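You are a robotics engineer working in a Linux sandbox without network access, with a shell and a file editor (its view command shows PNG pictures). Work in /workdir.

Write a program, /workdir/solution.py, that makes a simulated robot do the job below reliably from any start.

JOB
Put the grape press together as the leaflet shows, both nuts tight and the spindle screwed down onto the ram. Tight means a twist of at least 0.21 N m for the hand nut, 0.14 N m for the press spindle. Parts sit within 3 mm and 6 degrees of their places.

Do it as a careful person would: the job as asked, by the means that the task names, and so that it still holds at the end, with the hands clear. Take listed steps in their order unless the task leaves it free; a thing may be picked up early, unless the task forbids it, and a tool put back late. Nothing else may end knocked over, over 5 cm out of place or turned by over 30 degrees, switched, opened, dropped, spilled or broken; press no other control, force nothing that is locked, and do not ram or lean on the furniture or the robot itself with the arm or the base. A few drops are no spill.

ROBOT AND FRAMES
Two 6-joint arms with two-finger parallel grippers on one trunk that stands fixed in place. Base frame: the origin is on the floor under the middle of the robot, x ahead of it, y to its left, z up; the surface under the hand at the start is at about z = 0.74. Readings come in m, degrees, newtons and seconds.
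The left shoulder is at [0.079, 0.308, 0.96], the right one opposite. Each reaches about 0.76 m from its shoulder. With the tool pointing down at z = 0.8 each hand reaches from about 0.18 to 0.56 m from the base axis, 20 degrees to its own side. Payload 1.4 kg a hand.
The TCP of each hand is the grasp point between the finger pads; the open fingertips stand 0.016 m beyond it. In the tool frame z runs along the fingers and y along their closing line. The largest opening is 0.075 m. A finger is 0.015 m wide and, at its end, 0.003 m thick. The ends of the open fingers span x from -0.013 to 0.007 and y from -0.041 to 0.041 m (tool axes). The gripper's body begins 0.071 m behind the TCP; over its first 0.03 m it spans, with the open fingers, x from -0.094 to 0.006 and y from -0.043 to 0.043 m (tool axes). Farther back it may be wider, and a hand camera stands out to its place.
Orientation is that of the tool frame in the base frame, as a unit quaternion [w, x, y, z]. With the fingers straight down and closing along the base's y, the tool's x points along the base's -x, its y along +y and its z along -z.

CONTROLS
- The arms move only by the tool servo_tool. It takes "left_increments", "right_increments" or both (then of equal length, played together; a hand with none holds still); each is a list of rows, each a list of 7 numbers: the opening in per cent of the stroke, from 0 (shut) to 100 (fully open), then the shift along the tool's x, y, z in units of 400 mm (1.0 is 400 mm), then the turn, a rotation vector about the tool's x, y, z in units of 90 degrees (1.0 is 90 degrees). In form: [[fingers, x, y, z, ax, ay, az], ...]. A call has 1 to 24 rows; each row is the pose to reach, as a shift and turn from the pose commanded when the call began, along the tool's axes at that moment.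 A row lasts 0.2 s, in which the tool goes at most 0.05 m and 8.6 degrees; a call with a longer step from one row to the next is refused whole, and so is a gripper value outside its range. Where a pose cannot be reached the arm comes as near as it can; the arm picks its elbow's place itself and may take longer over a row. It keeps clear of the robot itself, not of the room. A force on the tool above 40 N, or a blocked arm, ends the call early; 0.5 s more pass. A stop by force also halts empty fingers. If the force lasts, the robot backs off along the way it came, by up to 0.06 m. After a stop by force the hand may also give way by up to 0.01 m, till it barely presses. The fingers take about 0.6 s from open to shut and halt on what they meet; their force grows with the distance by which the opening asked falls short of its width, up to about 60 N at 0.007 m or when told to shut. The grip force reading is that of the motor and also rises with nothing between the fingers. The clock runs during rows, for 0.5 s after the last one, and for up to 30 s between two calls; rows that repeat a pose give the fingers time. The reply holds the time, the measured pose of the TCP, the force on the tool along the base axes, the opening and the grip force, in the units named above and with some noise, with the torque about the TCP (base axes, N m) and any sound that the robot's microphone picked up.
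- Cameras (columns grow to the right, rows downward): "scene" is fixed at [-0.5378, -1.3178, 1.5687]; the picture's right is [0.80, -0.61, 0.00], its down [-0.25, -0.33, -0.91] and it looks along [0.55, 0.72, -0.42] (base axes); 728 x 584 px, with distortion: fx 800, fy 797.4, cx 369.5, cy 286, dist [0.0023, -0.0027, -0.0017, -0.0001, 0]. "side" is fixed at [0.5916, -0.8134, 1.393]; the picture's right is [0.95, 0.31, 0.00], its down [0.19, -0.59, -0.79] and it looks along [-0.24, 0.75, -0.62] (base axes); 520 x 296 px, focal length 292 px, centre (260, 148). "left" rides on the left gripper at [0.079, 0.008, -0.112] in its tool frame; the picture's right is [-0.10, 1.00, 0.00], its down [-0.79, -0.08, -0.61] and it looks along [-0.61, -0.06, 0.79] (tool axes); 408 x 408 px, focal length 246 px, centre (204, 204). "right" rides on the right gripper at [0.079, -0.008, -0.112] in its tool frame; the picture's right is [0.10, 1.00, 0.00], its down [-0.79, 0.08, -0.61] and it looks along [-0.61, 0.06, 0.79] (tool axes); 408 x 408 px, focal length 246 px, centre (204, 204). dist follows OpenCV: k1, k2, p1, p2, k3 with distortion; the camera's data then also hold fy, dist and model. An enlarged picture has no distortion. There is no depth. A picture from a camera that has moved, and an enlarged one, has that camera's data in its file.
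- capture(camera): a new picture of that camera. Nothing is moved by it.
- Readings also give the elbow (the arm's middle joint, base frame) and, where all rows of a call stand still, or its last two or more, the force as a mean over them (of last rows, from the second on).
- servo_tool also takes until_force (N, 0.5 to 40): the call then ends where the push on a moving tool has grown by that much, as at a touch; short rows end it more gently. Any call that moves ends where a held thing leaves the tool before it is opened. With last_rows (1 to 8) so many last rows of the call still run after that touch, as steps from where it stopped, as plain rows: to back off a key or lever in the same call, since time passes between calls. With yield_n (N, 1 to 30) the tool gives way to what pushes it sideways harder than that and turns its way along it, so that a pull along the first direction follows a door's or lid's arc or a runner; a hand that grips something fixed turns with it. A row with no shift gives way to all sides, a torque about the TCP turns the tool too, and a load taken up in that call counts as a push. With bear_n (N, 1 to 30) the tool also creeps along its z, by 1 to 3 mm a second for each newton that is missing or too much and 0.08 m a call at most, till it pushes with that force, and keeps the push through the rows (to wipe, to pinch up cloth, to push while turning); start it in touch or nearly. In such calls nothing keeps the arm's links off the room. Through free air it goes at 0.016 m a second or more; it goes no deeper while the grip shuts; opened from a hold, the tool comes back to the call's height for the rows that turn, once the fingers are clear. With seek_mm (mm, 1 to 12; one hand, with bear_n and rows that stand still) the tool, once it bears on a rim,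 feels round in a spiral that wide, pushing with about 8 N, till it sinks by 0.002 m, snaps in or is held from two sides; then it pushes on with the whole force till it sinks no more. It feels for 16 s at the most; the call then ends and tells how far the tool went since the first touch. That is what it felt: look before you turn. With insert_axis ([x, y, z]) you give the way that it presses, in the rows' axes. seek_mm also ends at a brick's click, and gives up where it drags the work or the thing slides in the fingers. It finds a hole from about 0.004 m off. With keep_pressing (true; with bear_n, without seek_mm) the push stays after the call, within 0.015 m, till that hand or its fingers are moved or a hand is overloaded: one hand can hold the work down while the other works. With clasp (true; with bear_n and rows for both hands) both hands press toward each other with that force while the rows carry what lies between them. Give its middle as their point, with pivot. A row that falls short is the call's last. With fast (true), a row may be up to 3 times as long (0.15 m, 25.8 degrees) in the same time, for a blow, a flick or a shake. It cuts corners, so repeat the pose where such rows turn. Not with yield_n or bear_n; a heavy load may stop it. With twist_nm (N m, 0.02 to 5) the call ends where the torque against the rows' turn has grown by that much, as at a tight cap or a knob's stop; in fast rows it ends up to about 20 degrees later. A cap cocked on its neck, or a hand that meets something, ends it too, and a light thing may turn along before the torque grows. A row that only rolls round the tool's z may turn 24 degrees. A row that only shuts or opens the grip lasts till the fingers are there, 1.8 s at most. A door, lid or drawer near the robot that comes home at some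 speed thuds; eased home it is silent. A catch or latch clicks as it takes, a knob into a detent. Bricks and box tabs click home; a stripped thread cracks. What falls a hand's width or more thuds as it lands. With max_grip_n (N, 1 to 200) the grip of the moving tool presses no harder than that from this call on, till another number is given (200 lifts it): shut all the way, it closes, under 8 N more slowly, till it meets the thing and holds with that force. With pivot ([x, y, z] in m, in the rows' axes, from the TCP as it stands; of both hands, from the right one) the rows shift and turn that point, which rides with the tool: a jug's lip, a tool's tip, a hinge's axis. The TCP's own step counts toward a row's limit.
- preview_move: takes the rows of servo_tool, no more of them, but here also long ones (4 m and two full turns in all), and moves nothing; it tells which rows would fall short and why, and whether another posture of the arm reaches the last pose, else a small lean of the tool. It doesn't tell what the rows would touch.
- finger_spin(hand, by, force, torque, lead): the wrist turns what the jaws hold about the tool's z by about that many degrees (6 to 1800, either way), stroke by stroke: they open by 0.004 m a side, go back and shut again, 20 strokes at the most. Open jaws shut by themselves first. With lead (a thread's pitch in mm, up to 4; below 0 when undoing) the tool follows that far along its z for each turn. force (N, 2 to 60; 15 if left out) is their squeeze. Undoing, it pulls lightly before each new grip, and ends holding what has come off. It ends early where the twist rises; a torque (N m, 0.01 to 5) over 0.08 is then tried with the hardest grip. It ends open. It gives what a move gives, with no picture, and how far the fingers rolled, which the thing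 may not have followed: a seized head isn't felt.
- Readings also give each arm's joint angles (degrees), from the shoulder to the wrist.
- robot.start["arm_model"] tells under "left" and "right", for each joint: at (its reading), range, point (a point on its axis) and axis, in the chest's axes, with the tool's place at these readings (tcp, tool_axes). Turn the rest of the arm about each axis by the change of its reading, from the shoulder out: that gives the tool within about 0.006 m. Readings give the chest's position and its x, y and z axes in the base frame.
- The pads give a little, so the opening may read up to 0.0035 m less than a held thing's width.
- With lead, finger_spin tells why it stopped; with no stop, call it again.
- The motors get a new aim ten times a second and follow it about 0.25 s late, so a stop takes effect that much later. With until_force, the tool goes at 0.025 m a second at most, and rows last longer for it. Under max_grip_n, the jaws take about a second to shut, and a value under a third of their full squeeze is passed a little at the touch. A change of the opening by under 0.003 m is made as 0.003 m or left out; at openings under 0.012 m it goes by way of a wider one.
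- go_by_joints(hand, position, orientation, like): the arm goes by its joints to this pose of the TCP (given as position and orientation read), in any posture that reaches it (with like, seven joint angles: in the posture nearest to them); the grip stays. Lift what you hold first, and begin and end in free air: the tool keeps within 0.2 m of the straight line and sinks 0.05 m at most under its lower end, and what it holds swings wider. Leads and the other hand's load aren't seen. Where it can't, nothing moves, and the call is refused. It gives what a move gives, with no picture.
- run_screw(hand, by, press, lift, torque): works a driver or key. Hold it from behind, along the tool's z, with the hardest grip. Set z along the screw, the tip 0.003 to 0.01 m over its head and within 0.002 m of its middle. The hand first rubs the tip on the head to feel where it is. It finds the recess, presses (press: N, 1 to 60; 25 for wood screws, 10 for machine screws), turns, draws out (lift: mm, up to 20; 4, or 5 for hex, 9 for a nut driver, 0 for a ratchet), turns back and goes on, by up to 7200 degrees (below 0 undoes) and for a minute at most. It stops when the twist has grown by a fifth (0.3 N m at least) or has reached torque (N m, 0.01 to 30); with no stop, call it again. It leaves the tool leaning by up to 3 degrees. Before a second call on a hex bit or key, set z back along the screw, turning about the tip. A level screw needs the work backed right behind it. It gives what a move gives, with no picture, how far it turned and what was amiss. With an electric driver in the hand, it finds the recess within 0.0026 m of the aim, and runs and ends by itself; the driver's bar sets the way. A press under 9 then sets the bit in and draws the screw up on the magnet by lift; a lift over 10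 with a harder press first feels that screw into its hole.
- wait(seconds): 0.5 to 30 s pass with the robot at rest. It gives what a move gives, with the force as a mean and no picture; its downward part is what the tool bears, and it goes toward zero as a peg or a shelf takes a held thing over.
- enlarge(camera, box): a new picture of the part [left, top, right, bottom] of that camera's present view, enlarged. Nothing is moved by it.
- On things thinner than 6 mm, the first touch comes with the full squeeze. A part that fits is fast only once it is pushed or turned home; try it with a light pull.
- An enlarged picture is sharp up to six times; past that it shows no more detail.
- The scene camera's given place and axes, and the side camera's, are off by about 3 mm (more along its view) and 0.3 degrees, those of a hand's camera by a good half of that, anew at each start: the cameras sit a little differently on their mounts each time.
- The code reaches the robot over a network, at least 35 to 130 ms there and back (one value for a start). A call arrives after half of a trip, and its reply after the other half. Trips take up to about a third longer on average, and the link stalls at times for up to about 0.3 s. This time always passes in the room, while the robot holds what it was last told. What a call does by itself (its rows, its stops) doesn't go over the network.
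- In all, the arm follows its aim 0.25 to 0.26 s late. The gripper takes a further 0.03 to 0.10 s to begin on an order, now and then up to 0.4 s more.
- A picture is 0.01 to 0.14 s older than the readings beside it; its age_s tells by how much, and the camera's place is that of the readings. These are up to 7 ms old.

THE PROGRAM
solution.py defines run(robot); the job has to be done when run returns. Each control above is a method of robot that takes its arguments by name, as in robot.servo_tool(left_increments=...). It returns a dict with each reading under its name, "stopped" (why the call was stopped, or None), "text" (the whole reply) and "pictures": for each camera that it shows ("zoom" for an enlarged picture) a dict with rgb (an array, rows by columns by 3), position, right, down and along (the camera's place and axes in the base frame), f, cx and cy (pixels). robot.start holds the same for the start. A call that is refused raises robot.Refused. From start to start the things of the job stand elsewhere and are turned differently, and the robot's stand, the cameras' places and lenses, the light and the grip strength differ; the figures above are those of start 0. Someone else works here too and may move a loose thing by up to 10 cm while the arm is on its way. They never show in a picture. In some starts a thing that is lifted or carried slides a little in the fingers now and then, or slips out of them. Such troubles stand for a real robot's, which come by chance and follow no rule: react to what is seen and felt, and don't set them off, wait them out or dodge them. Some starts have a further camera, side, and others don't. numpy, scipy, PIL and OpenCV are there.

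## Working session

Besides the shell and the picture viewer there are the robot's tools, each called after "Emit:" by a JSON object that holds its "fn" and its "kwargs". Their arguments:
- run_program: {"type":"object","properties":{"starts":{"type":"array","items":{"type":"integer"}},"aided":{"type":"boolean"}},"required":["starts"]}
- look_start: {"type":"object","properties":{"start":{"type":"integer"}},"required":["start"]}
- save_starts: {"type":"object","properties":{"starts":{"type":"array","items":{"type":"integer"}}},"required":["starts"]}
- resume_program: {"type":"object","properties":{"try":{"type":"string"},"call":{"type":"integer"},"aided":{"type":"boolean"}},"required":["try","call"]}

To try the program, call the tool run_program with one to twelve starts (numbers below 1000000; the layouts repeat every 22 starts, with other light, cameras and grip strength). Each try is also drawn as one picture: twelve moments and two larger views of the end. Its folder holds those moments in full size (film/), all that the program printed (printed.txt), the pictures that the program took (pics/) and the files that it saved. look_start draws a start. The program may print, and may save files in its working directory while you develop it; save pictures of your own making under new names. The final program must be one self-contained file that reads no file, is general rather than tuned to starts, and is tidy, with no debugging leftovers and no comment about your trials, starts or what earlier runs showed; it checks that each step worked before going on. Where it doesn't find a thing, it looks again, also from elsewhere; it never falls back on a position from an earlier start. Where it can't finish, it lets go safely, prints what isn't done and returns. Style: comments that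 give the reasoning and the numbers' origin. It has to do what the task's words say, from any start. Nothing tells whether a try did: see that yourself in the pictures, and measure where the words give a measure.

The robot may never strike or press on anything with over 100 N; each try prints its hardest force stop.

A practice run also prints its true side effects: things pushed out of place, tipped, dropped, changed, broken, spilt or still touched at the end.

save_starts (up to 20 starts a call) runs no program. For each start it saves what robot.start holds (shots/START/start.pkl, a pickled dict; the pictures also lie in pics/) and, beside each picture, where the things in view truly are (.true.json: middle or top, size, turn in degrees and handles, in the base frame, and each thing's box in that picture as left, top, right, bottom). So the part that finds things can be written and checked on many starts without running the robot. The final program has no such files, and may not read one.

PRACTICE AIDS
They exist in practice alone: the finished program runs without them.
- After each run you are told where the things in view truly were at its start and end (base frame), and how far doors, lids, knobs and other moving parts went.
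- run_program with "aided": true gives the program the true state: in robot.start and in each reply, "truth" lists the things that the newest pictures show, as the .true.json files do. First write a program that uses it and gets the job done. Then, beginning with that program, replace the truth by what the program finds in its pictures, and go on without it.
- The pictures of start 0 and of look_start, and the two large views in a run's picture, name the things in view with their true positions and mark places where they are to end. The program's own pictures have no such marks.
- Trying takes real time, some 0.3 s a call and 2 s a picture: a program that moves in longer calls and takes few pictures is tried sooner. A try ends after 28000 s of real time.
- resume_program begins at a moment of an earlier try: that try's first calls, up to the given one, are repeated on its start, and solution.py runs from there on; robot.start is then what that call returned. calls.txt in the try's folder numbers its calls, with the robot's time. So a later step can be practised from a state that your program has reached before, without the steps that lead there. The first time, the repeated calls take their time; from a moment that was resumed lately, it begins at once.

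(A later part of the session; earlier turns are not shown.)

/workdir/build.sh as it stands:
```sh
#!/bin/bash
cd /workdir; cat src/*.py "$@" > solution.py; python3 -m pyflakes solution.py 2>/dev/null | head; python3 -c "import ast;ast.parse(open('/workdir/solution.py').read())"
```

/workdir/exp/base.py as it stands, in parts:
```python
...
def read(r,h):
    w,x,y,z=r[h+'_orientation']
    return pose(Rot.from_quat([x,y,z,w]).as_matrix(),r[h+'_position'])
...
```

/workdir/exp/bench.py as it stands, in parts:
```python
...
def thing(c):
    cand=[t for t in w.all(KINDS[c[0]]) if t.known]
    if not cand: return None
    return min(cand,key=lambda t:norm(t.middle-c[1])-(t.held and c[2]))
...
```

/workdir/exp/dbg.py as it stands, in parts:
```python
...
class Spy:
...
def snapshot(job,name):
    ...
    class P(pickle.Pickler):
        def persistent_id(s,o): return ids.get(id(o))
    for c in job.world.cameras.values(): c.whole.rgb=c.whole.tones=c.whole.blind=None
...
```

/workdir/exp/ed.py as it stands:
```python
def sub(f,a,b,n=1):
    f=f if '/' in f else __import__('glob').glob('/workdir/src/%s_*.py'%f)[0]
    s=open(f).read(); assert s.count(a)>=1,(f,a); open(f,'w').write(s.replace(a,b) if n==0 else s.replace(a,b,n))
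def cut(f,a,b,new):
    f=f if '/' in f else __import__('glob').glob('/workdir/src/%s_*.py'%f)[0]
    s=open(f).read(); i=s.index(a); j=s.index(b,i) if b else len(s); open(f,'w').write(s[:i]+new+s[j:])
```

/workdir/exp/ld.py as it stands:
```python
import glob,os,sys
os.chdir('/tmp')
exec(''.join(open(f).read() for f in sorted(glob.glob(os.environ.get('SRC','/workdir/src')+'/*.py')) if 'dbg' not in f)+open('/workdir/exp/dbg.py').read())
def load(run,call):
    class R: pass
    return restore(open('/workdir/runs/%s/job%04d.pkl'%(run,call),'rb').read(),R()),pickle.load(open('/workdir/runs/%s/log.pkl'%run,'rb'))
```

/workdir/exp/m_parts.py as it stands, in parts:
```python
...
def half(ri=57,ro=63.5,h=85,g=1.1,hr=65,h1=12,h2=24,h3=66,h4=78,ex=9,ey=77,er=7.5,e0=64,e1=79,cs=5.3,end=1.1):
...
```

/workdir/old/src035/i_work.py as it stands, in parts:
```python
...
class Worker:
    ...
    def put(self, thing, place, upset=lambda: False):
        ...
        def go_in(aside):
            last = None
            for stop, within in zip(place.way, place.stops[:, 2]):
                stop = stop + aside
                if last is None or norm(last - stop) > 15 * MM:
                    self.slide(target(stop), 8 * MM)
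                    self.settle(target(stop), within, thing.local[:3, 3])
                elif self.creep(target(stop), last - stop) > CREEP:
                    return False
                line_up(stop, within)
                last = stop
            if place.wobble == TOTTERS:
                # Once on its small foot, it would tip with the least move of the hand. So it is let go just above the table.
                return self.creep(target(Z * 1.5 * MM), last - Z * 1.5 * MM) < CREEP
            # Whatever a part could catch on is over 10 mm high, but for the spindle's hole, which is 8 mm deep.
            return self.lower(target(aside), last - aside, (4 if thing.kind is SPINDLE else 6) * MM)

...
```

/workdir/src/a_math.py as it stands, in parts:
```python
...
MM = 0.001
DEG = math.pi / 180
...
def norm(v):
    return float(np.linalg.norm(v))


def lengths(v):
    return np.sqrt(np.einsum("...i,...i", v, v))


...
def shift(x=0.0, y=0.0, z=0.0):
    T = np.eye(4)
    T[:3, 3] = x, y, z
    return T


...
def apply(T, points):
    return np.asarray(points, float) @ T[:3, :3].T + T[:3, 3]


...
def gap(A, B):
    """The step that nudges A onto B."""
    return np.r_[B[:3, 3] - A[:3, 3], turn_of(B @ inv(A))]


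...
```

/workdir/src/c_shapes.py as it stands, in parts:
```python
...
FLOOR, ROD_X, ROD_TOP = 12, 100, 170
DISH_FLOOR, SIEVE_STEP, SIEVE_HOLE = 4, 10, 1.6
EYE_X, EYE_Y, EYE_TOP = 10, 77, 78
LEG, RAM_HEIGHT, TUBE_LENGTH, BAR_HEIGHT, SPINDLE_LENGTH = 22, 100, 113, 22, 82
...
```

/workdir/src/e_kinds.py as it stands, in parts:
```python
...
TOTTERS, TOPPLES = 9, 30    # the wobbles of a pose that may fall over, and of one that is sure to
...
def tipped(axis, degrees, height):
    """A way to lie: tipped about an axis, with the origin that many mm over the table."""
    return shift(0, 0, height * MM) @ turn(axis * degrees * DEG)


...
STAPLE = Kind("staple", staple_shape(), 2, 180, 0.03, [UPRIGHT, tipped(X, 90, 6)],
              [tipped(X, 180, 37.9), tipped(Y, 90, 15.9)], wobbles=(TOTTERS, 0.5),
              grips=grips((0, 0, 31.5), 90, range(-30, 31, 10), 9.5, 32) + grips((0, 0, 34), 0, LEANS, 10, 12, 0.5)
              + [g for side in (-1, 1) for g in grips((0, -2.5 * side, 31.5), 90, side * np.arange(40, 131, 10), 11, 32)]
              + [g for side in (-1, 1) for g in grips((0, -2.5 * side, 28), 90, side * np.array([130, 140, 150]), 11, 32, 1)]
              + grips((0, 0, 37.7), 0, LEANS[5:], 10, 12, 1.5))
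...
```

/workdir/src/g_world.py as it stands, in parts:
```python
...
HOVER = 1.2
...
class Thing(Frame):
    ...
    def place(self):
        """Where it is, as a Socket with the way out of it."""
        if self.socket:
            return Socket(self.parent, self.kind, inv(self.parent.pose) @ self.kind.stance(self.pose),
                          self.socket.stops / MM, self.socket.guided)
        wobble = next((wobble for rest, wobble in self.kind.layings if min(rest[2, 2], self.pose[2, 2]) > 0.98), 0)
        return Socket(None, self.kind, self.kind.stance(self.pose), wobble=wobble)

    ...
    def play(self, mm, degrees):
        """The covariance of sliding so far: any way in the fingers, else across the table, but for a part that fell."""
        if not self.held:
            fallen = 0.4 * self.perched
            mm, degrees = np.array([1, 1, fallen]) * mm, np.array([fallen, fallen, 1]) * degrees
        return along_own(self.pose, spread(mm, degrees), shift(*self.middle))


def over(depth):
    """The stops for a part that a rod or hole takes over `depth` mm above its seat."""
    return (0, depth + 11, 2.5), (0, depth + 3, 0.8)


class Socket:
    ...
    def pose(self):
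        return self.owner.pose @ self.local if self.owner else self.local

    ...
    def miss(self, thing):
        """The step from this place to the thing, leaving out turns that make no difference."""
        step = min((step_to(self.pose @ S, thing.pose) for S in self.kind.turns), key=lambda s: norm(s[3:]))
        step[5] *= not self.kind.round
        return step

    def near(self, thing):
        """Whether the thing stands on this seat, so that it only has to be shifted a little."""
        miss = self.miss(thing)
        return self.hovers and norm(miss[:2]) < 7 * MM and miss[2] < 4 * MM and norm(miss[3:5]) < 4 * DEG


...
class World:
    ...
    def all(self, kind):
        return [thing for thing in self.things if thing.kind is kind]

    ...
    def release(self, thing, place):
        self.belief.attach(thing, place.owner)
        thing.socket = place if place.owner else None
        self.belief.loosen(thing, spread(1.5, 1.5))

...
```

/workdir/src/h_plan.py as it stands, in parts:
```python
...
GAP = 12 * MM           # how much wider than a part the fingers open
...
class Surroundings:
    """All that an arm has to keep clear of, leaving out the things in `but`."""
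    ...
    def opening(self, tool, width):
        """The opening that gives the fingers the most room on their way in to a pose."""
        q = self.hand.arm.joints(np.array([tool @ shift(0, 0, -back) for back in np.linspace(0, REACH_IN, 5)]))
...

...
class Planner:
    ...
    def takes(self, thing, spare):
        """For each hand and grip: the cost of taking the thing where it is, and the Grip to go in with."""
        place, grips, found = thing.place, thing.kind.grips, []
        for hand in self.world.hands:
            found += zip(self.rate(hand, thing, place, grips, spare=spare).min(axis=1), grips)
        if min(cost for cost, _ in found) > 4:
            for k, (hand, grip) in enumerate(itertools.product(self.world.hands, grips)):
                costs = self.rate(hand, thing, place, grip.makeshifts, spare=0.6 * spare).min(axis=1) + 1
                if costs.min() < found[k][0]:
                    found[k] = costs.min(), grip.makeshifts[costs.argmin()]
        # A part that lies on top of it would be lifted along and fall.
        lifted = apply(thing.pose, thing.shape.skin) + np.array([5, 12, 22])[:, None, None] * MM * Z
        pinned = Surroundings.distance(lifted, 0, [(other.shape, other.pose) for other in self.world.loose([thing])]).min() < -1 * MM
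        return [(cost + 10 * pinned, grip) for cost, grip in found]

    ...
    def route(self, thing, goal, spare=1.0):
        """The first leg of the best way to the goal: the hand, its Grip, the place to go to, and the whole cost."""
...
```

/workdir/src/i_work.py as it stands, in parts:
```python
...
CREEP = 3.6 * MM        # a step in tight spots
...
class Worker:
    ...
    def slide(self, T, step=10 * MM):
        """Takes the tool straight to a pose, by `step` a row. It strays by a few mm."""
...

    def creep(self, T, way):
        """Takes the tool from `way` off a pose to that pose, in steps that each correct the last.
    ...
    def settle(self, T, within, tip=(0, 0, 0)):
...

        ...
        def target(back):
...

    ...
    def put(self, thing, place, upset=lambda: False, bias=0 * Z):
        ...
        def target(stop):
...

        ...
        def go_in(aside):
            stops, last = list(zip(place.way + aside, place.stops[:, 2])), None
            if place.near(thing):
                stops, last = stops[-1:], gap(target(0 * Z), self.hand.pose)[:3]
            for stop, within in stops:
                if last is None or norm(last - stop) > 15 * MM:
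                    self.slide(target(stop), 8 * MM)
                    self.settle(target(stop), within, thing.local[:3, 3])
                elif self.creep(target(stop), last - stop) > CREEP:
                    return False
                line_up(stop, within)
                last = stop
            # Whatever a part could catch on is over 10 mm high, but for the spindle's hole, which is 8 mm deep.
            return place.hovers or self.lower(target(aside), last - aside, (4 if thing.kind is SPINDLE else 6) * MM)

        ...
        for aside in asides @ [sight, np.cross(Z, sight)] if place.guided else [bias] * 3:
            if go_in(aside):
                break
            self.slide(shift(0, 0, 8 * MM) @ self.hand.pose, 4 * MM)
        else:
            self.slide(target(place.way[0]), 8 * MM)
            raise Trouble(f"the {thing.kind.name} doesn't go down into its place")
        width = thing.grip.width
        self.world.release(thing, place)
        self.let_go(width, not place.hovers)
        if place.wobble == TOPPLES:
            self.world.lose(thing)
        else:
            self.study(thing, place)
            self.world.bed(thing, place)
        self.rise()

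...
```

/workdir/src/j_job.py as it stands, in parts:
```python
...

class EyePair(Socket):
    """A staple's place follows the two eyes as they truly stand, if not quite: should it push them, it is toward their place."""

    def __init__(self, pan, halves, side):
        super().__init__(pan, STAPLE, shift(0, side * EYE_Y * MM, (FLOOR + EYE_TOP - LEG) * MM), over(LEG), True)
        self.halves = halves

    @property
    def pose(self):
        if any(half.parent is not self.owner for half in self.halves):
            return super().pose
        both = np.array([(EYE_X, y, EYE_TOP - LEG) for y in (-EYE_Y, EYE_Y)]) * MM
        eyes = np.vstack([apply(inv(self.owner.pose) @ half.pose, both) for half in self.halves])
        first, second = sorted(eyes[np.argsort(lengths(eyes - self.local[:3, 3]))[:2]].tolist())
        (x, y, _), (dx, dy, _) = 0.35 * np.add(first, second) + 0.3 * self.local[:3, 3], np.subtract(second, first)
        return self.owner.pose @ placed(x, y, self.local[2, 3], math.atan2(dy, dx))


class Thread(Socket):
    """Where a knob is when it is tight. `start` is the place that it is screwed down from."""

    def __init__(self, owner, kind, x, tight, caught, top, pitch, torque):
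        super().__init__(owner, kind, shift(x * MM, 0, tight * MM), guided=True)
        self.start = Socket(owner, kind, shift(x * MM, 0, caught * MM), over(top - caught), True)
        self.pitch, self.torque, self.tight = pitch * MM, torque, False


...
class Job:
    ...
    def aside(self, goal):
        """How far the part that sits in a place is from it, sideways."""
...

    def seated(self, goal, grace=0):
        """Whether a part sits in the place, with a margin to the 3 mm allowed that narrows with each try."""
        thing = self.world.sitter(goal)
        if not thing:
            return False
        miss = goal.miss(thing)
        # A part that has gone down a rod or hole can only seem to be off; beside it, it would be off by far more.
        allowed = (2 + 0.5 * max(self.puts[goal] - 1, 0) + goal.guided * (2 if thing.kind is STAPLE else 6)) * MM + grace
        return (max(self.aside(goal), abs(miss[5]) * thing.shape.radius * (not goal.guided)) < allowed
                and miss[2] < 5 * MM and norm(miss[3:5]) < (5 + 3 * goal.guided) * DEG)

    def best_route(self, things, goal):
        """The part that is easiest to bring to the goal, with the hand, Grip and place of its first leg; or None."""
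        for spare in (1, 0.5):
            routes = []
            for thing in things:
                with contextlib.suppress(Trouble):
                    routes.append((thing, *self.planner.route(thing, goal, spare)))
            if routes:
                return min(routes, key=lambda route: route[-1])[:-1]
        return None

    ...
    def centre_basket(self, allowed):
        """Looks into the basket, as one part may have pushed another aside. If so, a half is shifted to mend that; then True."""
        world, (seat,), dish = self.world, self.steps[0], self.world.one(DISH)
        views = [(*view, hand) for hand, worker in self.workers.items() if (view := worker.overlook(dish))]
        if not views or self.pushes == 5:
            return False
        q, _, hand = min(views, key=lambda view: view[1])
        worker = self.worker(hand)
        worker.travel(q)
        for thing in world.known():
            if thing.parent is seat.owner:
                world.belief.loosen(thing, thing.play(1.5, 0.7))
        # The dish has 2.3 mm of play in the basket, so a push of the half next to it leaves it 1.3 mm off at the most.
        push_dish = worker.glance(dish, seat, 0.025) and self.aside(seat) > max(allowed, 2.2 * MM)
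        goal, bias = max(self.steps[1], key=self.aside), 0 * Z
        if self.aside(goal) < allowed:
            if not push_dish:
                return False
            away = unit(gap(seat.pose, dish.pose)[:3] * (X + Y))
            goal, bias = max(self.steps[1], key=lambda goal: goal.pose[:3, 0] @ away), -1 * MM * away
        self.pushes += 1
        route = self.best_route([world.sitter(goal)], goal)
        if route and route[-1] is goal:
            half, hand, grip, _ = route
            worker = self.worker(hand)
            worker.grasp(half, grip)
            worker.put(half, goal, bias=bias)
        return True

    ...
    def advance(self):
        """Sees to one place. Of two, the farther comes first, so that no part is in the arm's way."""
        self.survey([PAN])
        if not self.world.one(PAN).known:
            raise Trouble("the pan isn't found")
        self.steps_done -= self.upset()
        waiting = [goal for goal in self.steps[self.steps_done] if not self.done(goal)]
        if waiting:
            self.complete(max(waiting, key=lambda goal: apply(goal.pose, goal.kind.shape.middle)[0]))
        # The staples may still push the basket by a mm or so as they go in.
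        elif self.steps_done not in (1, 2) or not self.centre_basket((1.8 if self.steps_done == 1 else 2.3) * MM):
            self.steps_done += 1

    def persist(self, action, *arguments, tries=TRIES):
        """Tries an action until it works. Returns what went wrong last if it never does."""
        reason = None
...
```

```bash
cd /workdir && cp -r src old/src039 && cat > /tmp/e.py <<'EOF'
exec(open('/workdir/exp/ed.py').read())
sub('c',"EYE_X, EYE_Y, EYE_TOP = 10, 77, 78","EYE_X, EYE_Y, EYE_TOP = 10, 76.5, 78")
cut('j','class EyePair(Socket):','class Thread(Socket):','''class EyePair(Socket):
    """A staple goes in about where the two eyes truly stand. They leave it over 2 mm of play, so it is put right once it is in."""

    def __init__(self, pan, halves, side):
        super().__init__(pan, STAPLE, shift(0, side * EYE_Y * MM, (FLOOR + EYE_TOP - LEG) * MM), [*over(LEG), (0, HOVER, 0.9)], True)
        self.halves = halves

    @property
    def way(self):
        if any(half.parent is not self.owner for half in self.halves):
            return super().way
        both = np.array([(EYE_X, y, EYE_TOP) for y in (-EYE_Y, EYE_Y)]) * MM
        eyes = (np.vstack([apply(half.pose, both) for half in self.halves]) - self.pose[:3, 3]) * (X + Y)
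        # Should a leg push its eye, it is toward that one's place.
        return super().way + np.outer([0.7, 0.7, 0], eyes[np.argsort(lengths(eyes))[:2]].mean(axis=0))


''')
cut('j','        # A part that has gone down a rod or hole can only seem','    def best_route','''        # A part that has gone down a rod or a close hole can only seem to be off; beside it, it would be off by far more.
        led = goal.guided and not goal.hovers
        allowed = (2 + 0.5 * max(self.puts[goal] - 1, 0) + 6 * led) * MM + grace
        # By a lever of 30 mm, 3 mm are the 6 degrees allowed.
        return (max(self.aside(goal), abs(miss[5]) * max(thing.shape.radius, 30 * MM) * (not led)) < allowed
                and miss[2] < 5 * MM and norm(miss[3:5]) < (5 + 3 * goal.guided) * DEG)

''')
sub('j',"thing.play(1.5, 0.7))","thing.play(1.5, 3 if thing.kind is STAPLE else 0.7))")
cut('j','        # The staples may still push the basket by a mm','    def persist','''        # The staples may still push the basket by a mm or so as they go in.
        elif self.steps_done not in (1, 2) or not self.centre_basket((1.8 if self.steps_done == 1 else 2.2) * MM):
            # The look into the basket has shown the staples from another side too.
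            self.steps_done += self.steps_done != 2 or all(map(self.done, self.steps[2]))

''')
sub('i','''            if place.near(thing):
                stops, last = stops[-1:], gap(target(0 * Z), self.hand.pose)[:3]
            for stop, within in stops:
                if last is None or norm(last - stop) > 15 * MM:
                    self.slide(target(stop), 8 * MM)
                    self.settle(target(stop), within, thing.local[:3, 3])
                elif self.creep(target(stop), last - stop) > CREEP:
''','''            if place.guided and place.hovers:
                stops[-1] = place.way[-1], place.stops[-1, 2]
            if place.near(thing):
                stops, last = stops[-1:], gap(target(0 * Z), self.hand.pose)[:3]
            for stop, within in stops:
                if last is None or (norm(last - stop) > 15 * MM and not place.guided):
                    self.slide(target(stop), 8 * MM)
                    self.settle(target(stop), within, thing.local[:3, 3])
                elif self.creep(target(stop), last - stop) > CREEP * (1 + place.guided):
''')
sub('i','''        self.world.release(thing, place)
        self.let_go''','''        self.world.release(thing, place)
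        if place.wobble == TOTTERS:
            # The fingers keep as far from it as other things let them.
            width = Surroundings(self.world, self.hand).opening(self.hand.pose, width) - GAP
        self.let_go''')
sub('h','''        # A part that lies on top of it would''','''        if place.wobble == TOTTERS:
            # An awkward try would knock it over, perhaps out of reach.
            found = [(max(cost, 3 * cost - 10), grip) for cost, grip in found]
        # A part that lies on top of it would''')
sub('e',"wobbles=(TOTTERS, 0.5),\n","wobbles=(TOTTERS, 0.5), slants=[tipped(X, 110, 20)],\n")
EOF
python3 /tmp/e.py && ./build.sh exp/dbg.py; export OMP_NUM_THREADS=1 OPENBLAS_NUM_THREADS=1; cat > /tmp/q.py <<'EOF'
exec(open('/workdir/exp/ld.py').read())
def fix(job):
    for k,g in enumerate(job.steps[2]):
        n=EyePair(g.owner,g.halves,np.sign(g.local[1,3])); g.stops,g.local=n.stops,n.local
for run,call in (('039_start68',388),('039_start68',255),('038_start46',374),('039_start51',273)):
    job,L=load(run,call); fix(job); w=job.world; P=job.planner
    for st in w.all(STAPLE):
        if not st.known or st.socket: continue
        for g in job.steps[2]:
            t0=time.time()
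            try: r=P.route(st,g,1); print(run,np.round(st.middle*1000),np.round(g.pose[:3,3]*1000),r[0].arm.side,'grip %.1f'%r[1].cost,np.round(r[2].pose[:3,3]*1000),r[2].wobble,'%.1f'%r[-1],'%.1fs'%(time.time()-t0))
            except Trouble as e: print(run,np.round(st.middle*1000),e)
    print(np.round(job.steps[2][0].way*1000,1).tolist())
EOF
python3 /tmp/q.py
```

```text
039_start68 [500. -86. 759.] [554. 230. 809.] right grip 3.4 [351. 165. 760.] 30 25.6 4.8s
039_start68 [500. -86. 759.] [538.  77. 809.] right grip 3.4 [ 448. -170.  760.] 30 26.6 7.2s
[[0.4, 0.0, 33.0], [0.4, 0.0, 25.0], [0.0, 0.0, 1.2]]
039_start68 [702. -52. 759.] [556. 238. 809.] right grip 2.0 [395.  75. 740.] 9 32.0 4.8s
039_start68 [702. -52. 759.] [542.  85. 809.] right grip 2.0 [542.  85. 809.] 0 15.6 2.1s
039_start68 [ 596. -226.  746.] [556. 238. 809.] right grip 0.8 [ 544. -255.  760.] 30 18.9 1.7s
039_start68 [ 596. -226.  746.] [542.  85. 809.] right grip 0.7 [542.  85. 809.] 0 3.9 0.1s
[[0.7, -0.2, 33.0], [0.6, -0.2, 25.0], [0.0, 0.0, 1.2]]
038_start46 [701. -49. 759.] [554. 239. 809.] right grip 2.0 [395.  75. 740.] 9 28.6 4.6s
038_start46 [701. -49. 759.] [541.  87. 809.] right grip 2.0 [541.  87. 809.] 0 14.4 2.0s
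[[-0.3, -0.1, 33.0], [-0.3, -0.1, 25.0], [0.0, 0.0, 1.2]]
039_start51 [ 392. -352.  759.] [342.  -2. 809.] right grip 0.0 [342.  -2. 809.] 0 1.1 0.1s
039_start51 [ 392. -352.  759.] [323. 150. 809.] right grip 0.2 [323. 150. 809.] 0 2.4 0.1s
039_start51 [528. -31. 758.] [342.  -2. 809.] right grip 1.7 [342.  -2. 809.] 0 6.1 1.5s
039_start51 [528. -31. 758.] [323. 150. 809.] right grip 0.7 [ 482. -160.  758.] 0 10.4 1.4s
[[0.2, 0.0, 33.0], [0.2, -0.0, 25.0], [0.0, 0.0, 1.2]]
```

```bash
cd /workdir; wc -l src/*.py; cat /tmp/q.py; cat exp/ld.py
```

```text
   124 src/a_math.py
   292 src/b_arm.py
   355 src/c_shapes.py
   319 src/d_vision.py
   138 src/e_kinds.py
   124 src/f_belief.py
   586 src/g_world.py
   311 src/h_plan.py
   423 src/i_work.py
   349 src/j_job.py
  3021 total
exec(open('/workdir/exp/ld.py').read())
def fix(job):
    for k,g in enumerate(job.steps[2]):
        n=EyePair(g.owner,g.halves,np.sign(g.local[1,3])); g.stops,g.local=n.stops,n.local
for run,call in (('039_start68',388),('039_start68',255),('038_start46',374),('039_start51',273)):
    job,L=load(run,call); fix(job); w=job.world; P=job.planner
    for st in w.all(STAPLE):
        if not st.known or st.socket: continue
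        for g in job.steps[2]:
            t0=time.time()
            try: r=P.route(st,g,1); print(run,np.round(st.middle*1000),np.round(g.pose[:3,3]*1000),r[0].arm.side,'grip %.1f'%r[1].cost,np.round(r[2].pose[:3,3]*1000),r[2].wobble,'%.1f'%r[-1],'%.1fs'%(time.time()-t0))
            except Trouble as e: print(run,np.round(st.middle*1000),e)
    print(np.round(job.steps[2][0].way*1000,1).tolist())
import glob,os,sys
os.chdir('/tmp')
exec(''.join(open(f).read() for f in sorted(glob.glob(os.environ.get('SRC','/workdir/src')+'/*.py')) if 'dbg' not in f)+open('/workdir/exp/dbg.py').read())
def load(run,call):
    class R: pass
    return restore(open('/workdir/runs/%s/job%04d.pkl'%(run,call),'rb').read(),R()),pickle.load(open('/workdir/runs/%s/log.pkl'%run,'rb'))
```

```bash
cd /workdir; cat src/h_plan.py
```

```text
# ---------------------------------------------------------------------------
# Planning: which hand takes a part how, where it changes grip, and how the arm gets there
# ---------------------------------------------------------------------------
ROOM = 20 * MM          # kept on the way
STRAY = 40 * MM         # how far the soft arm may swing off its path at full speed; slower, it strays that much less
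GAP = 12 * MM           # how much wider than a part the fingers open
REACH_IN = 32 * MM      # from this far back the fingers go in straight
REGRIP = 2.5            # the cost of setting a part down and taking it up again


class Surroundings:
    """All that an arm has to keep clear of, leaving out the things in `but`."""

    def __init__(self, world, hand, but=()):
        self.hand = hand
        self.solids = [world.trunk] + [(thing.shape, thing.pose) for thing in world.known(but) if not thing.held]
        other = next(h for h in world.hands if h is not hand)
        self.other = [balls[FINGERS:] for balls in other.arm.balls(other.q, other.arm.opening)]

    def balls(self, q, opening):
        """The arm's balls; those of body and links, which were measured more coarsely, are made larger."""
        centres, radii = self.hand.arm.balls(q, opening)
        return centres, radii + np.where(np.arange(len(radii)) < FINGERS, 0, radii / 5)

    @staticmethod
    def distance(centres, radii, solids, most=1.5 * ROOM):
        """The least distance of each set of balls from the solids, up to `most`."""
        least = np.full(centres.shape[:-1], most)
        radii = np.broadcast_to(radii, least.shape)
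        for shape, pose in solids:
            local = apply(inv(pose), centres)
            near = np.maximum(shape.bounds[0] - local, local - shape.bounds[1]).max(axis=-1) < radii + least
            least[near] = np.minimum(least[near], shape.distance(local[near]) - radii[near])
        return least.min(axis=-1)

    def clearance(self, q, opening, held=None, most=1.5 * ROOM):
        """How far the arm and what it holds are from everything else, for a stack of postures."""
        centres, radii = self.balls(q, opening)
        apart = (lengths(centres[:, FINGERS:, None] - self.other[0]) - self.other[1]).min(axis=-1) - radii[FINGERS:]
        if held:
            T = self.hand.arm.tool(q) @ held.local
            centres = np.concatenate([centres, held.shape.skin @ T[:, :3, :3].swapaxes(1, 2) + T[:, None, :3, 3]], axis=1)
            radii = np.r_[radii, np.zeros(len(held.shape.skin))]
        return np.minimum.reduce([self.distance(centres, radii, self.solids, most), apart.min(axis=-1), self.hand.arm.folded(q),
                                  (centres[..., 2] - radii).min(axis=-1) - TABLE])

    def opening(self, tool, width):
        """The opening that gives the fingers the most room on their way in to a pose."""
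        q = self.hand.arm.joints(np.array([tool @ shift(0, 0, -back) for back in np.linspace(0, REACH_IN, 5)]))
        openings = np.minimum(width + GAP * np.array([0.7, 1, 1.3, 1.6, 2]), STROKE)
        rooms = [self.distance(*(part[..., :FINGERS, :] if part.ndim > 1 else part[:FINGERS] for part in self.balls(q, opening)),
                               self.solids).min() - opening / 20 for opening in openings]
        return openings[np.argmax(rooms)]

    def exposure(self, points):
        """What it would cost to lose a part there: more from higher up, over other things, and toward the trunk."""
        crowd = sum(np.exp(-(lengths((points - apply(pose, shape.middle))[..., :2]) / (0.7 * shape.radius + 0.03)) ** 2)
                    for shape, pose in self.solids[1:])
        return (points[..., 2] - TABLE) / 0.1 + crowd + 3 * ramp(points[..., 0], 0.24, 0.17)

    def detours(self, ends):
        """Postures round the way between two others: with the arm drawn back, and with the tool higher or aside."""
        arm, between = self.hand.arm, np.linspace(*ends, 5)
        raised = [q + np.array([0, -back, fold, back - fold - tip, 0, 0]) * DEG
                  for q in between[::2] for back in (6, 14, 28, 45) for fold in (-12, 5, 25) for tip in (0, 20)]
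        tools = arm.tool(between)
        low, high = sorted(tools[[0, -1], 2, 3])
        asides = [0 * X] + [(0.12 if heading % 90 else 0.07) * radial(heading) for heading in range(0, 360, 45)]
        aside = arm.joints(np.array([shift(*way + Z * (height - T[2, 3])) @ T for T in tools for way in asides
                                     for height in (low + 0.015, (low + high) / 2 + 0.03, high + 0.015, high + 0.08)]))
        return np.vstack([self.hand.within_range(np.array(raised), 3 * DEG), aside[slack(aside - self.hand.offset) > 4 * DEG]])

    def path(self, goal, opening, held=None):
        """Postures to go through from the present one to the goal. Parts are carried low and over the bare table."""
        arm, ends = self.hand.arm, np.array([self.hand.q, goal])
        nodes = np.vstack([ends, self.detours(ends)])
        tight, places = self.clearance(ends, opening, held), arm.tool(ends)[:, :3, 3]

        def clear(q, room):
            # Next to its ends the way may be as narrow as they are.
            away = lengths(arm.tool(q)[:, None, :3, 3] - places)
            return self.clearance(q, opening, held) > np.minimum(room, (tight - 1.5 * MM + 0.15 * away).min(axis=1))

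        for room in (ROOM, ROOM / 2):
            free = nodes[clear(nodes, room)]
            apart = lengths((free[:, None] - free) * [1, 1, 1, 0.6, 0.5, 0.3])
            costs = apart + 0.2
            if held:
                middles = (arm.tool(free) @ held.local)[:, :3] @ np.r_[held.shape.middle, 1]
                legs = middles - middles[:, None]
                costs += 1.2 * lengths(legs) * sum(self.exposure(middles[:, None] + share * legs) for share in (0.125, 0.375, 0.625, 0.875))
            tried = set()
            while len(tried) < 800:
                total, before = shortest_path(costs, indices=0, return_predecessors=True)
                if total[1] == np.inf:
                    break
                way = [1]
                while way[0]:
                    way.insert(0, before[way[0]])
                legs = [leg for leg in zip(way, way[1:]) if leg not in tried]
                if not legs:
                    return list(free[way[1:]])
                i, j = legs[0]
                tried.add((i, j))
                if not clear(np.linspace(free[i], free[j], 3 + int(norm(free[j] - free[i]) / (2.5 * DEG))), room).all():
                    costs[i, j] = costs[j, i] = np.inf
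                    # Legs that begin and end near these two postures are likely to be blocked as well.
                    alike = np.outer(*np.exp(-(apart[[i, j]] / 0.35) ** 2))
                    costs += 0.8 * (alike + alike.T)
        raise Trouble(f"the {arm.side} arm finds no clear way")

    def paced(self, start, goal, opening, held):
        """Runs of postures a row apart, one run to a call: easing in and out, and slower where there is less room."""
        q = np.linspace(start, goal, 41)
        steps = row_lengths(self.hand.arm.tool(q))
        room = self.clearance((q[1:] + q[:-1]) / 2, opening, held, 2.5 * STRAY)
        along = np.cumsum(steps) - steps / 2
        # The pace changes by 0.12 of the full speed from row to row; it is down well before a narrow spot.
        paces = np.r_[np.clip(room / (2.5 * STRAY), 0.18, 0.6 if held else 0.9), 0.15, 0.15]
        paces = np.sqrt(paces ** 2 + 0.24 * np.abs(along[:, None] - np.r_[along, 0, steps.sum()])).min(axis=1)
        times = np.r_[0, np.cumsum(steps / paces + 1e-6)]
        if times[-1] > MOST_ROWS - 3:
            middle = q[np.searchsorted(times, times[-1] / 2)]
            return self.paced(start, middle, opening, held) + self.paced(middle, goal, opening, held)
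        shares = np.interp(np.linspace(0, times[-1], math.ceil(times[-1]) + 1)[1:], times, np.linspace(0, 1, 41))
        return [start + shares[:, None] * (goal - start)]


class Planner:
    def __init__(self, world):
        self.world = world

    def rate(self, hand, thing, place, grips, roughly=False, spare=1.0, planned=()):
        """The cost of each grip on the thing at a place, for each of its equal turns; inf where it won't do.

        `roughly` asks only whether the arm reaches; `spare` scales the margins asked for; `planned` are
        places to count as filled.
        """
        tools = place.pose @ thing.kind.turns @ np.array([grip.pose for grip in grips])[:, None]
        # The pads are to lie beside the part, not over and under it; only the large parts stand far enough off the table for more.
        askew = np.abs(tools[..., 2, 1])
        costs = np.where(askew < (0.8 if thing.kind in (HALF, BAR) else 0.6), 4 * askew + [[grip.cost] for grip in grips], np.inf)
        fit = np.nonzero(costs < np.inf)
        # The empty hand comes and goes along its fingers, the part along the place's way.
        poses = [tools[fit] @ shift(0, 0, -back) for back in ((0,) if roughly else (0, 0.4 * REACH_IN, REACH_IN))]
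        poses += [shift(*stop) @ tools[fit] for stop in place.way[:1 if roughly else None]]
        q = hand.arm.joints(np.stack(poses, axis=1))
        loose = slack(q - hand.offset).min(axis=1)
        # A stretched arm is softer, a nearly straight one bobs up and down, and a wrist bent far sideways follows less well.
        stretch = ramp(q[:, 0, 2], 75 * DEG, LOWEST[2]) + (q[:, 0, 4] / HIGHEST[4]) ** 2
        stretch += 2 * place.guided * ramp(q[..., 2].min(axis=1), 38 * DEG, 28 * DEG)
        own = np.where(loose > spare * 2.5 * DEG, stretch + 2 * ramp(loose, 14 * DEG, 2.5 * DEG) ** 2, np.inf)
        if not roughly:
            around = Surroundings(self.world, hand, [thing])
            around.solids += [(other.kind.shape, other.pose) for other in planned]
            widths = np.array([grip.width for grip in grips])[fit[0]]
            for width in set(widths):
                some = (widths == width) & (own < np.inf)
                centres, radii = around.balls(q[some], width + GAP)
                room = np.minimum(around.distance(centres, radii, around.solids), hand.arm.folded(q[some])).min(axis=1, initial=1)
                # The open fingers also have to get past the part itself, which looks the same at every turn.
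                itself = around.distance(centres[:, :3], radii, [(thing.shape, place.pose)]).min(axis=1, initial=1)
                # A lean that is a little off takes the camera and the body much farther off than the fingers.
                table = (centres[:, 0, :, 2] - radii - 6 * MM * (np.arange(len(radii)) >= FINGERS)).min(axis=1, initial=1) - TABLE
                own[some] += np.where(np.minimum.reduce([room, itself, table]) > (spare - 0.5) * 3 * MM,
                                      3 * ramp(room, 14 * MM, 0) ** 2 + 2 * ramp(itself, 4.5 * MM, 1.5 * MM)
                                      + 1.5 * ramp(table, 2.5 * MM, 0), np.inf)
            own += 6 * self.world.behind_trunk(hand, poses[2], apply(place.pose, thing.shape.middle))
            if place.owner:
                landmarks = apply(place.owner.root.pose, place.owner.root.shape.skin[:60])
                own += 2 * ramp(self.world.cameras[hand].shows(shift(*place.way[-1]) @ tools[fit], landmarks), 0.15, 0)
        if place.guided and thing.kind is SPINDLE:
            # From above, its knob hides its tip.
            eyes = (inv(place.pose) @ tools[fit] @ self.world.cameras[hand].local)[:, :3, 3]
            own += 5 * ramp(unit(eyes)[:, 2], math.cos(29 * DEG), math.cos(17 * DEG))
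        costs[fit] += own
        # What has failed here before is shunned: that hand a little, and that very grip more.
        failed = [grip for who, grip, spot in thing.setbacks if who is hand and norm(spot - place.pose[:3, 3]) < 0.06]
        return costs + [[len(failed) + 2.5 * failed.count(grip.square)] for grip in grips]

    def spare_places(self, thing):
        """Where the thing can be set down between grips: in its holder, or on the table amid the things' places."""
        kind, others = thing.kind, self.world.known([thing])
        places = [rack for rack in self.world.racks
                  if rack.kind is kind and rack.owner.known and self.world.sitter(rack) in (None, thing)]
        points = np.vstack(self.world.trodden + [apply(other.pose, other.shape.skin) for other in self.world.known() if not other.held])
        table = cv2.convexHull(points[points[:, 2] < TABLE + 0.03, :2].astype(np.float32))
        cells = np.array([(x, y, 0) for x in np.arange(0.22, 0.66, 0.035) for y in np.arange(-0.45, 0.75, 0.035)
                          if cv2.pointPolygonTest(table, (float(x), float(y)), True) > 0.6 * kind.shape.radius])
        solids = [(other.shape, other.pose) for other in others]
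        for rest, wobble in kind.layings:
            for pose in kind.lying(30, [rest]):
                room = Surroundings.distance(apply(pose, kind.shape.skin[:60]) + cells[:, None], 0, solids)
                places += [Socket(None, kind, shift(*cell) @ pose, wobble=wobble) for cell in cells[room > ROOM]]
        if thing.held and not thing.home.owner and Surroundings.distance(apply(thing.home.pose, kind.shape.skin), 0, solids) > 0:
            places.append(thing.home)
        return places

    def haven(self, thing, shunned=()):
        """The nearest spare place, away from the `shunned` things, where the hand can set down what it holds; or None."""
        def cost(place):
            near = sum(ramp(norm((place.pose[:3, 3] - other.middle)[:2]) - other.shape.radius, 0.16, 0.08) for other in shunned)
            return norm(gap(thing.pose, place.pose)[:3]) + place.wobble + near / 2

        places = sorted(self.spare_places(thing), key=cost)
        # Where the fingertips stand out beyond the part, it has to be let go a little above the table.
        raised = [Socket(None, thing.kind, shift(0, 0, 6 * MM) @ place.pose, wobble=place.wobble) for place in places if not place.owner]
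        options = itertools.chain(((place, 0.4) for place in places + raised), [(thing.home, 0.15)])
        return next((place for place, spare in options
                     if self.rate(thing.parent, thing, place, [thing.grip], spare=spare).min() < np.inf), None)

    def takes(self, thing, spare):
        """For each hand and grip: the cost of taking the thing where it is, and the Grip to go in with."""
        place, grips, found = thing.place, thing.kind.grips, []
        for hand in self.world.hands:
            found += zip(self.rate(hand, thing, place, grips, spare=spare).min(axis=1), grips)
        if min(cost for cost, _ in found) > 4:
            for k, (hand, grip) in enumerate(itertools.product(self.world.hands, grips)):
                costs = self.rate(hand, thing, place, grip.makeshifts, spare=0.6 * spare).min(axis=1) + 1
                if costs.min() < found[k][0]:
                    found[k] = costs.min(), grip.makeshifts[costs.argmin()]
        if place.wobble == TOTTERS:
            # An awkward try would knock it over, perhaps out of reach.
            found = [(max(cost, 3 * cost - 10), grip) for cost, grip in found]
        # A part that lies on top of it would be lifted along and fall.
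        lifted = apply(thing.pose, thing.shape.skin) + np.array([5, 12, 22])[:, None, None] * MM * Z
        pinned = Surroundings.distance(lifted, 0, [(other.shape, other.pose) for other in self.world.loose([thing])]).min() < -1 * MM
        return [(cost + 10 * pinned, grip) for cost, grip in found]

    def easiest(self, thing):
        """The cost, the hand and the Grip of the best way to take a thing."""
        holds = zip(self.takes(thing, 1), itertools.product(self.world.hands, thing.kind.grips))
        return min(((cost, hand, grip) for (cost, grip), (hand, _) in holds), key=lambda take: take[0])

    def blocker(self, thing):
        """A loose part that makes this one so hard to take that it is better moved first, or None."""
        best, least = None, min(self.easiest(thing)[0], 25)
        for other in self.world.loose([thing]) if least > 2 * REGRIP else ():
            if norm(other.middle - thing.middle) < 0.12 + other.shape.radius + thing.shape.radius:
                other.found = False
                cost = self.easiest(thing)[0] + REGRIP
                other.found = True
                if cost < least and (cost := cost + self.easiest(other)[0] / 2) < least:
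                    best, least = other, cost
        return best

    def route(self, thing, goal, spare=1.0):
        """The first leg of the best way to the goal: the hand, its Grip, the place to go to, and the whole cost."""
        kind, hands = thing.kind, self.world.hands
        holds = list(itertools.product(hands, kind.grips))
        if thing.held:
            first = [(np.inf, None)] * len(holds) + [(0, thing.grip)]
            holds.append((thing.parent, thing.grip))
        else:
            first = self.takes(thing, spare)

        def row(place, roughly):
            costs = [self.rate(hand, thing, place, kind.grips, roughly, spare).min(axis=1) for hand in hands]
            if thing.held:
                # A part that is in the hand already is worth narrower margins.
                costs.append(self.rate(thing.parent, thing, place, [holds[-1][1]], roughly, 0.4 * spare).min(axis=1))
            detour = sum(norm((place.pose - end.pose)[:2, 3]) for end in (thing, goal)) - norm((thing.pose - goal.pose)[:2, 3])
            return np.concatenate(costs) + (place is not goal) * (REGRIP + place.wobble + 1.5 * detour) / 2

        taking = np.array([cost for cost, _ in first])
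        places, costs = [goal], row(goal, False)[None]
        if (taking + costs[0]).min() > taking.min() + costs[0].min() + REGRIP or np.isinf(taking + costs[0]).all():
            places += self.spare_places(thing)
            costs = np.array([costs[0]] + [row(place, True) for place in places[1:]])
        # Places are checked for room only once the best way leads through them.
        checked = np.arange(len(places)) == 0
        # Once a part has fallen over, the way is planned afresh.
        last = checked | [place.wobble == TOPPLES for place in places]
        while True:
            onward, steps = np.where(last, 0, np.inf), []
            for _ in range(3):
                totals = costs + onward[:, None]
                by_hold = totals.min(axis=0)
                steps.append((totals.argmin(axis=0), (costs + by_hold).argmin(axis=1)))
                onward = np.where(last, 0, (costs + by_hold).min(axis=1))
            hold, total = (taking + by_hold).argmin(), (taking + by_hold).min()
            if total == np.inf:
                raise Trouble(f"no hand gets the {kind.name} to its place")
            way = [steps[-1][0][hold]]
            for next_place, next_hold in steps[-2::-1]:
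                way.append(way[-1] if last[way[-1]] else next_place[next_hold[way[-1]]])
            if checked[way].all():
                return holds[hold][0], first[hold][1], places[way[0]], total
            for k in way:
                if not checked[k]:
                    costs[k], checked[k] = row(places[k], False), True
            # The longer the search, the more an unchecked place has to promise.
            costs[~checked] += 0.01

    def strokes(self, thing, thread):
        """The hand, the Grip and the turns to go through, clockwise, that screw a knob down in few and easy strokes."""
        kind, options = thing.kind, []
        wide = [Grip(grip.pose, min(grip.width + GAP, STROKE - GAP), grip.cost) for grip in kind.grips
                if grip.width > 0.03 and grip.pose[2, 2] < -0.3]
        ends = [Socket(None, kind, kind.stance(pose), [(0, 0, 0)]) for pose in (thing.pose, thread.pose)]
        for hand in self.world.hands:
            costs = np.maximum(*[self.rate(hand, thing, place, wide) for place in ends])
            for (grip, row), first, count in itertools.product(zip(wide, costs), range(len(kind.turns)), range(3, 14)):
                run = first - np.arange(count)
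                options.append((row[run].mean() + 12 / (count - 1), hand, grip, run * math.tau / len(kind.turns)))
        cost, *best = min(options, key=lambda option: option[0])
        if cost == np.inf:
            raise Trouble(f"no hand can turn the {kind.name}")
        return best
```

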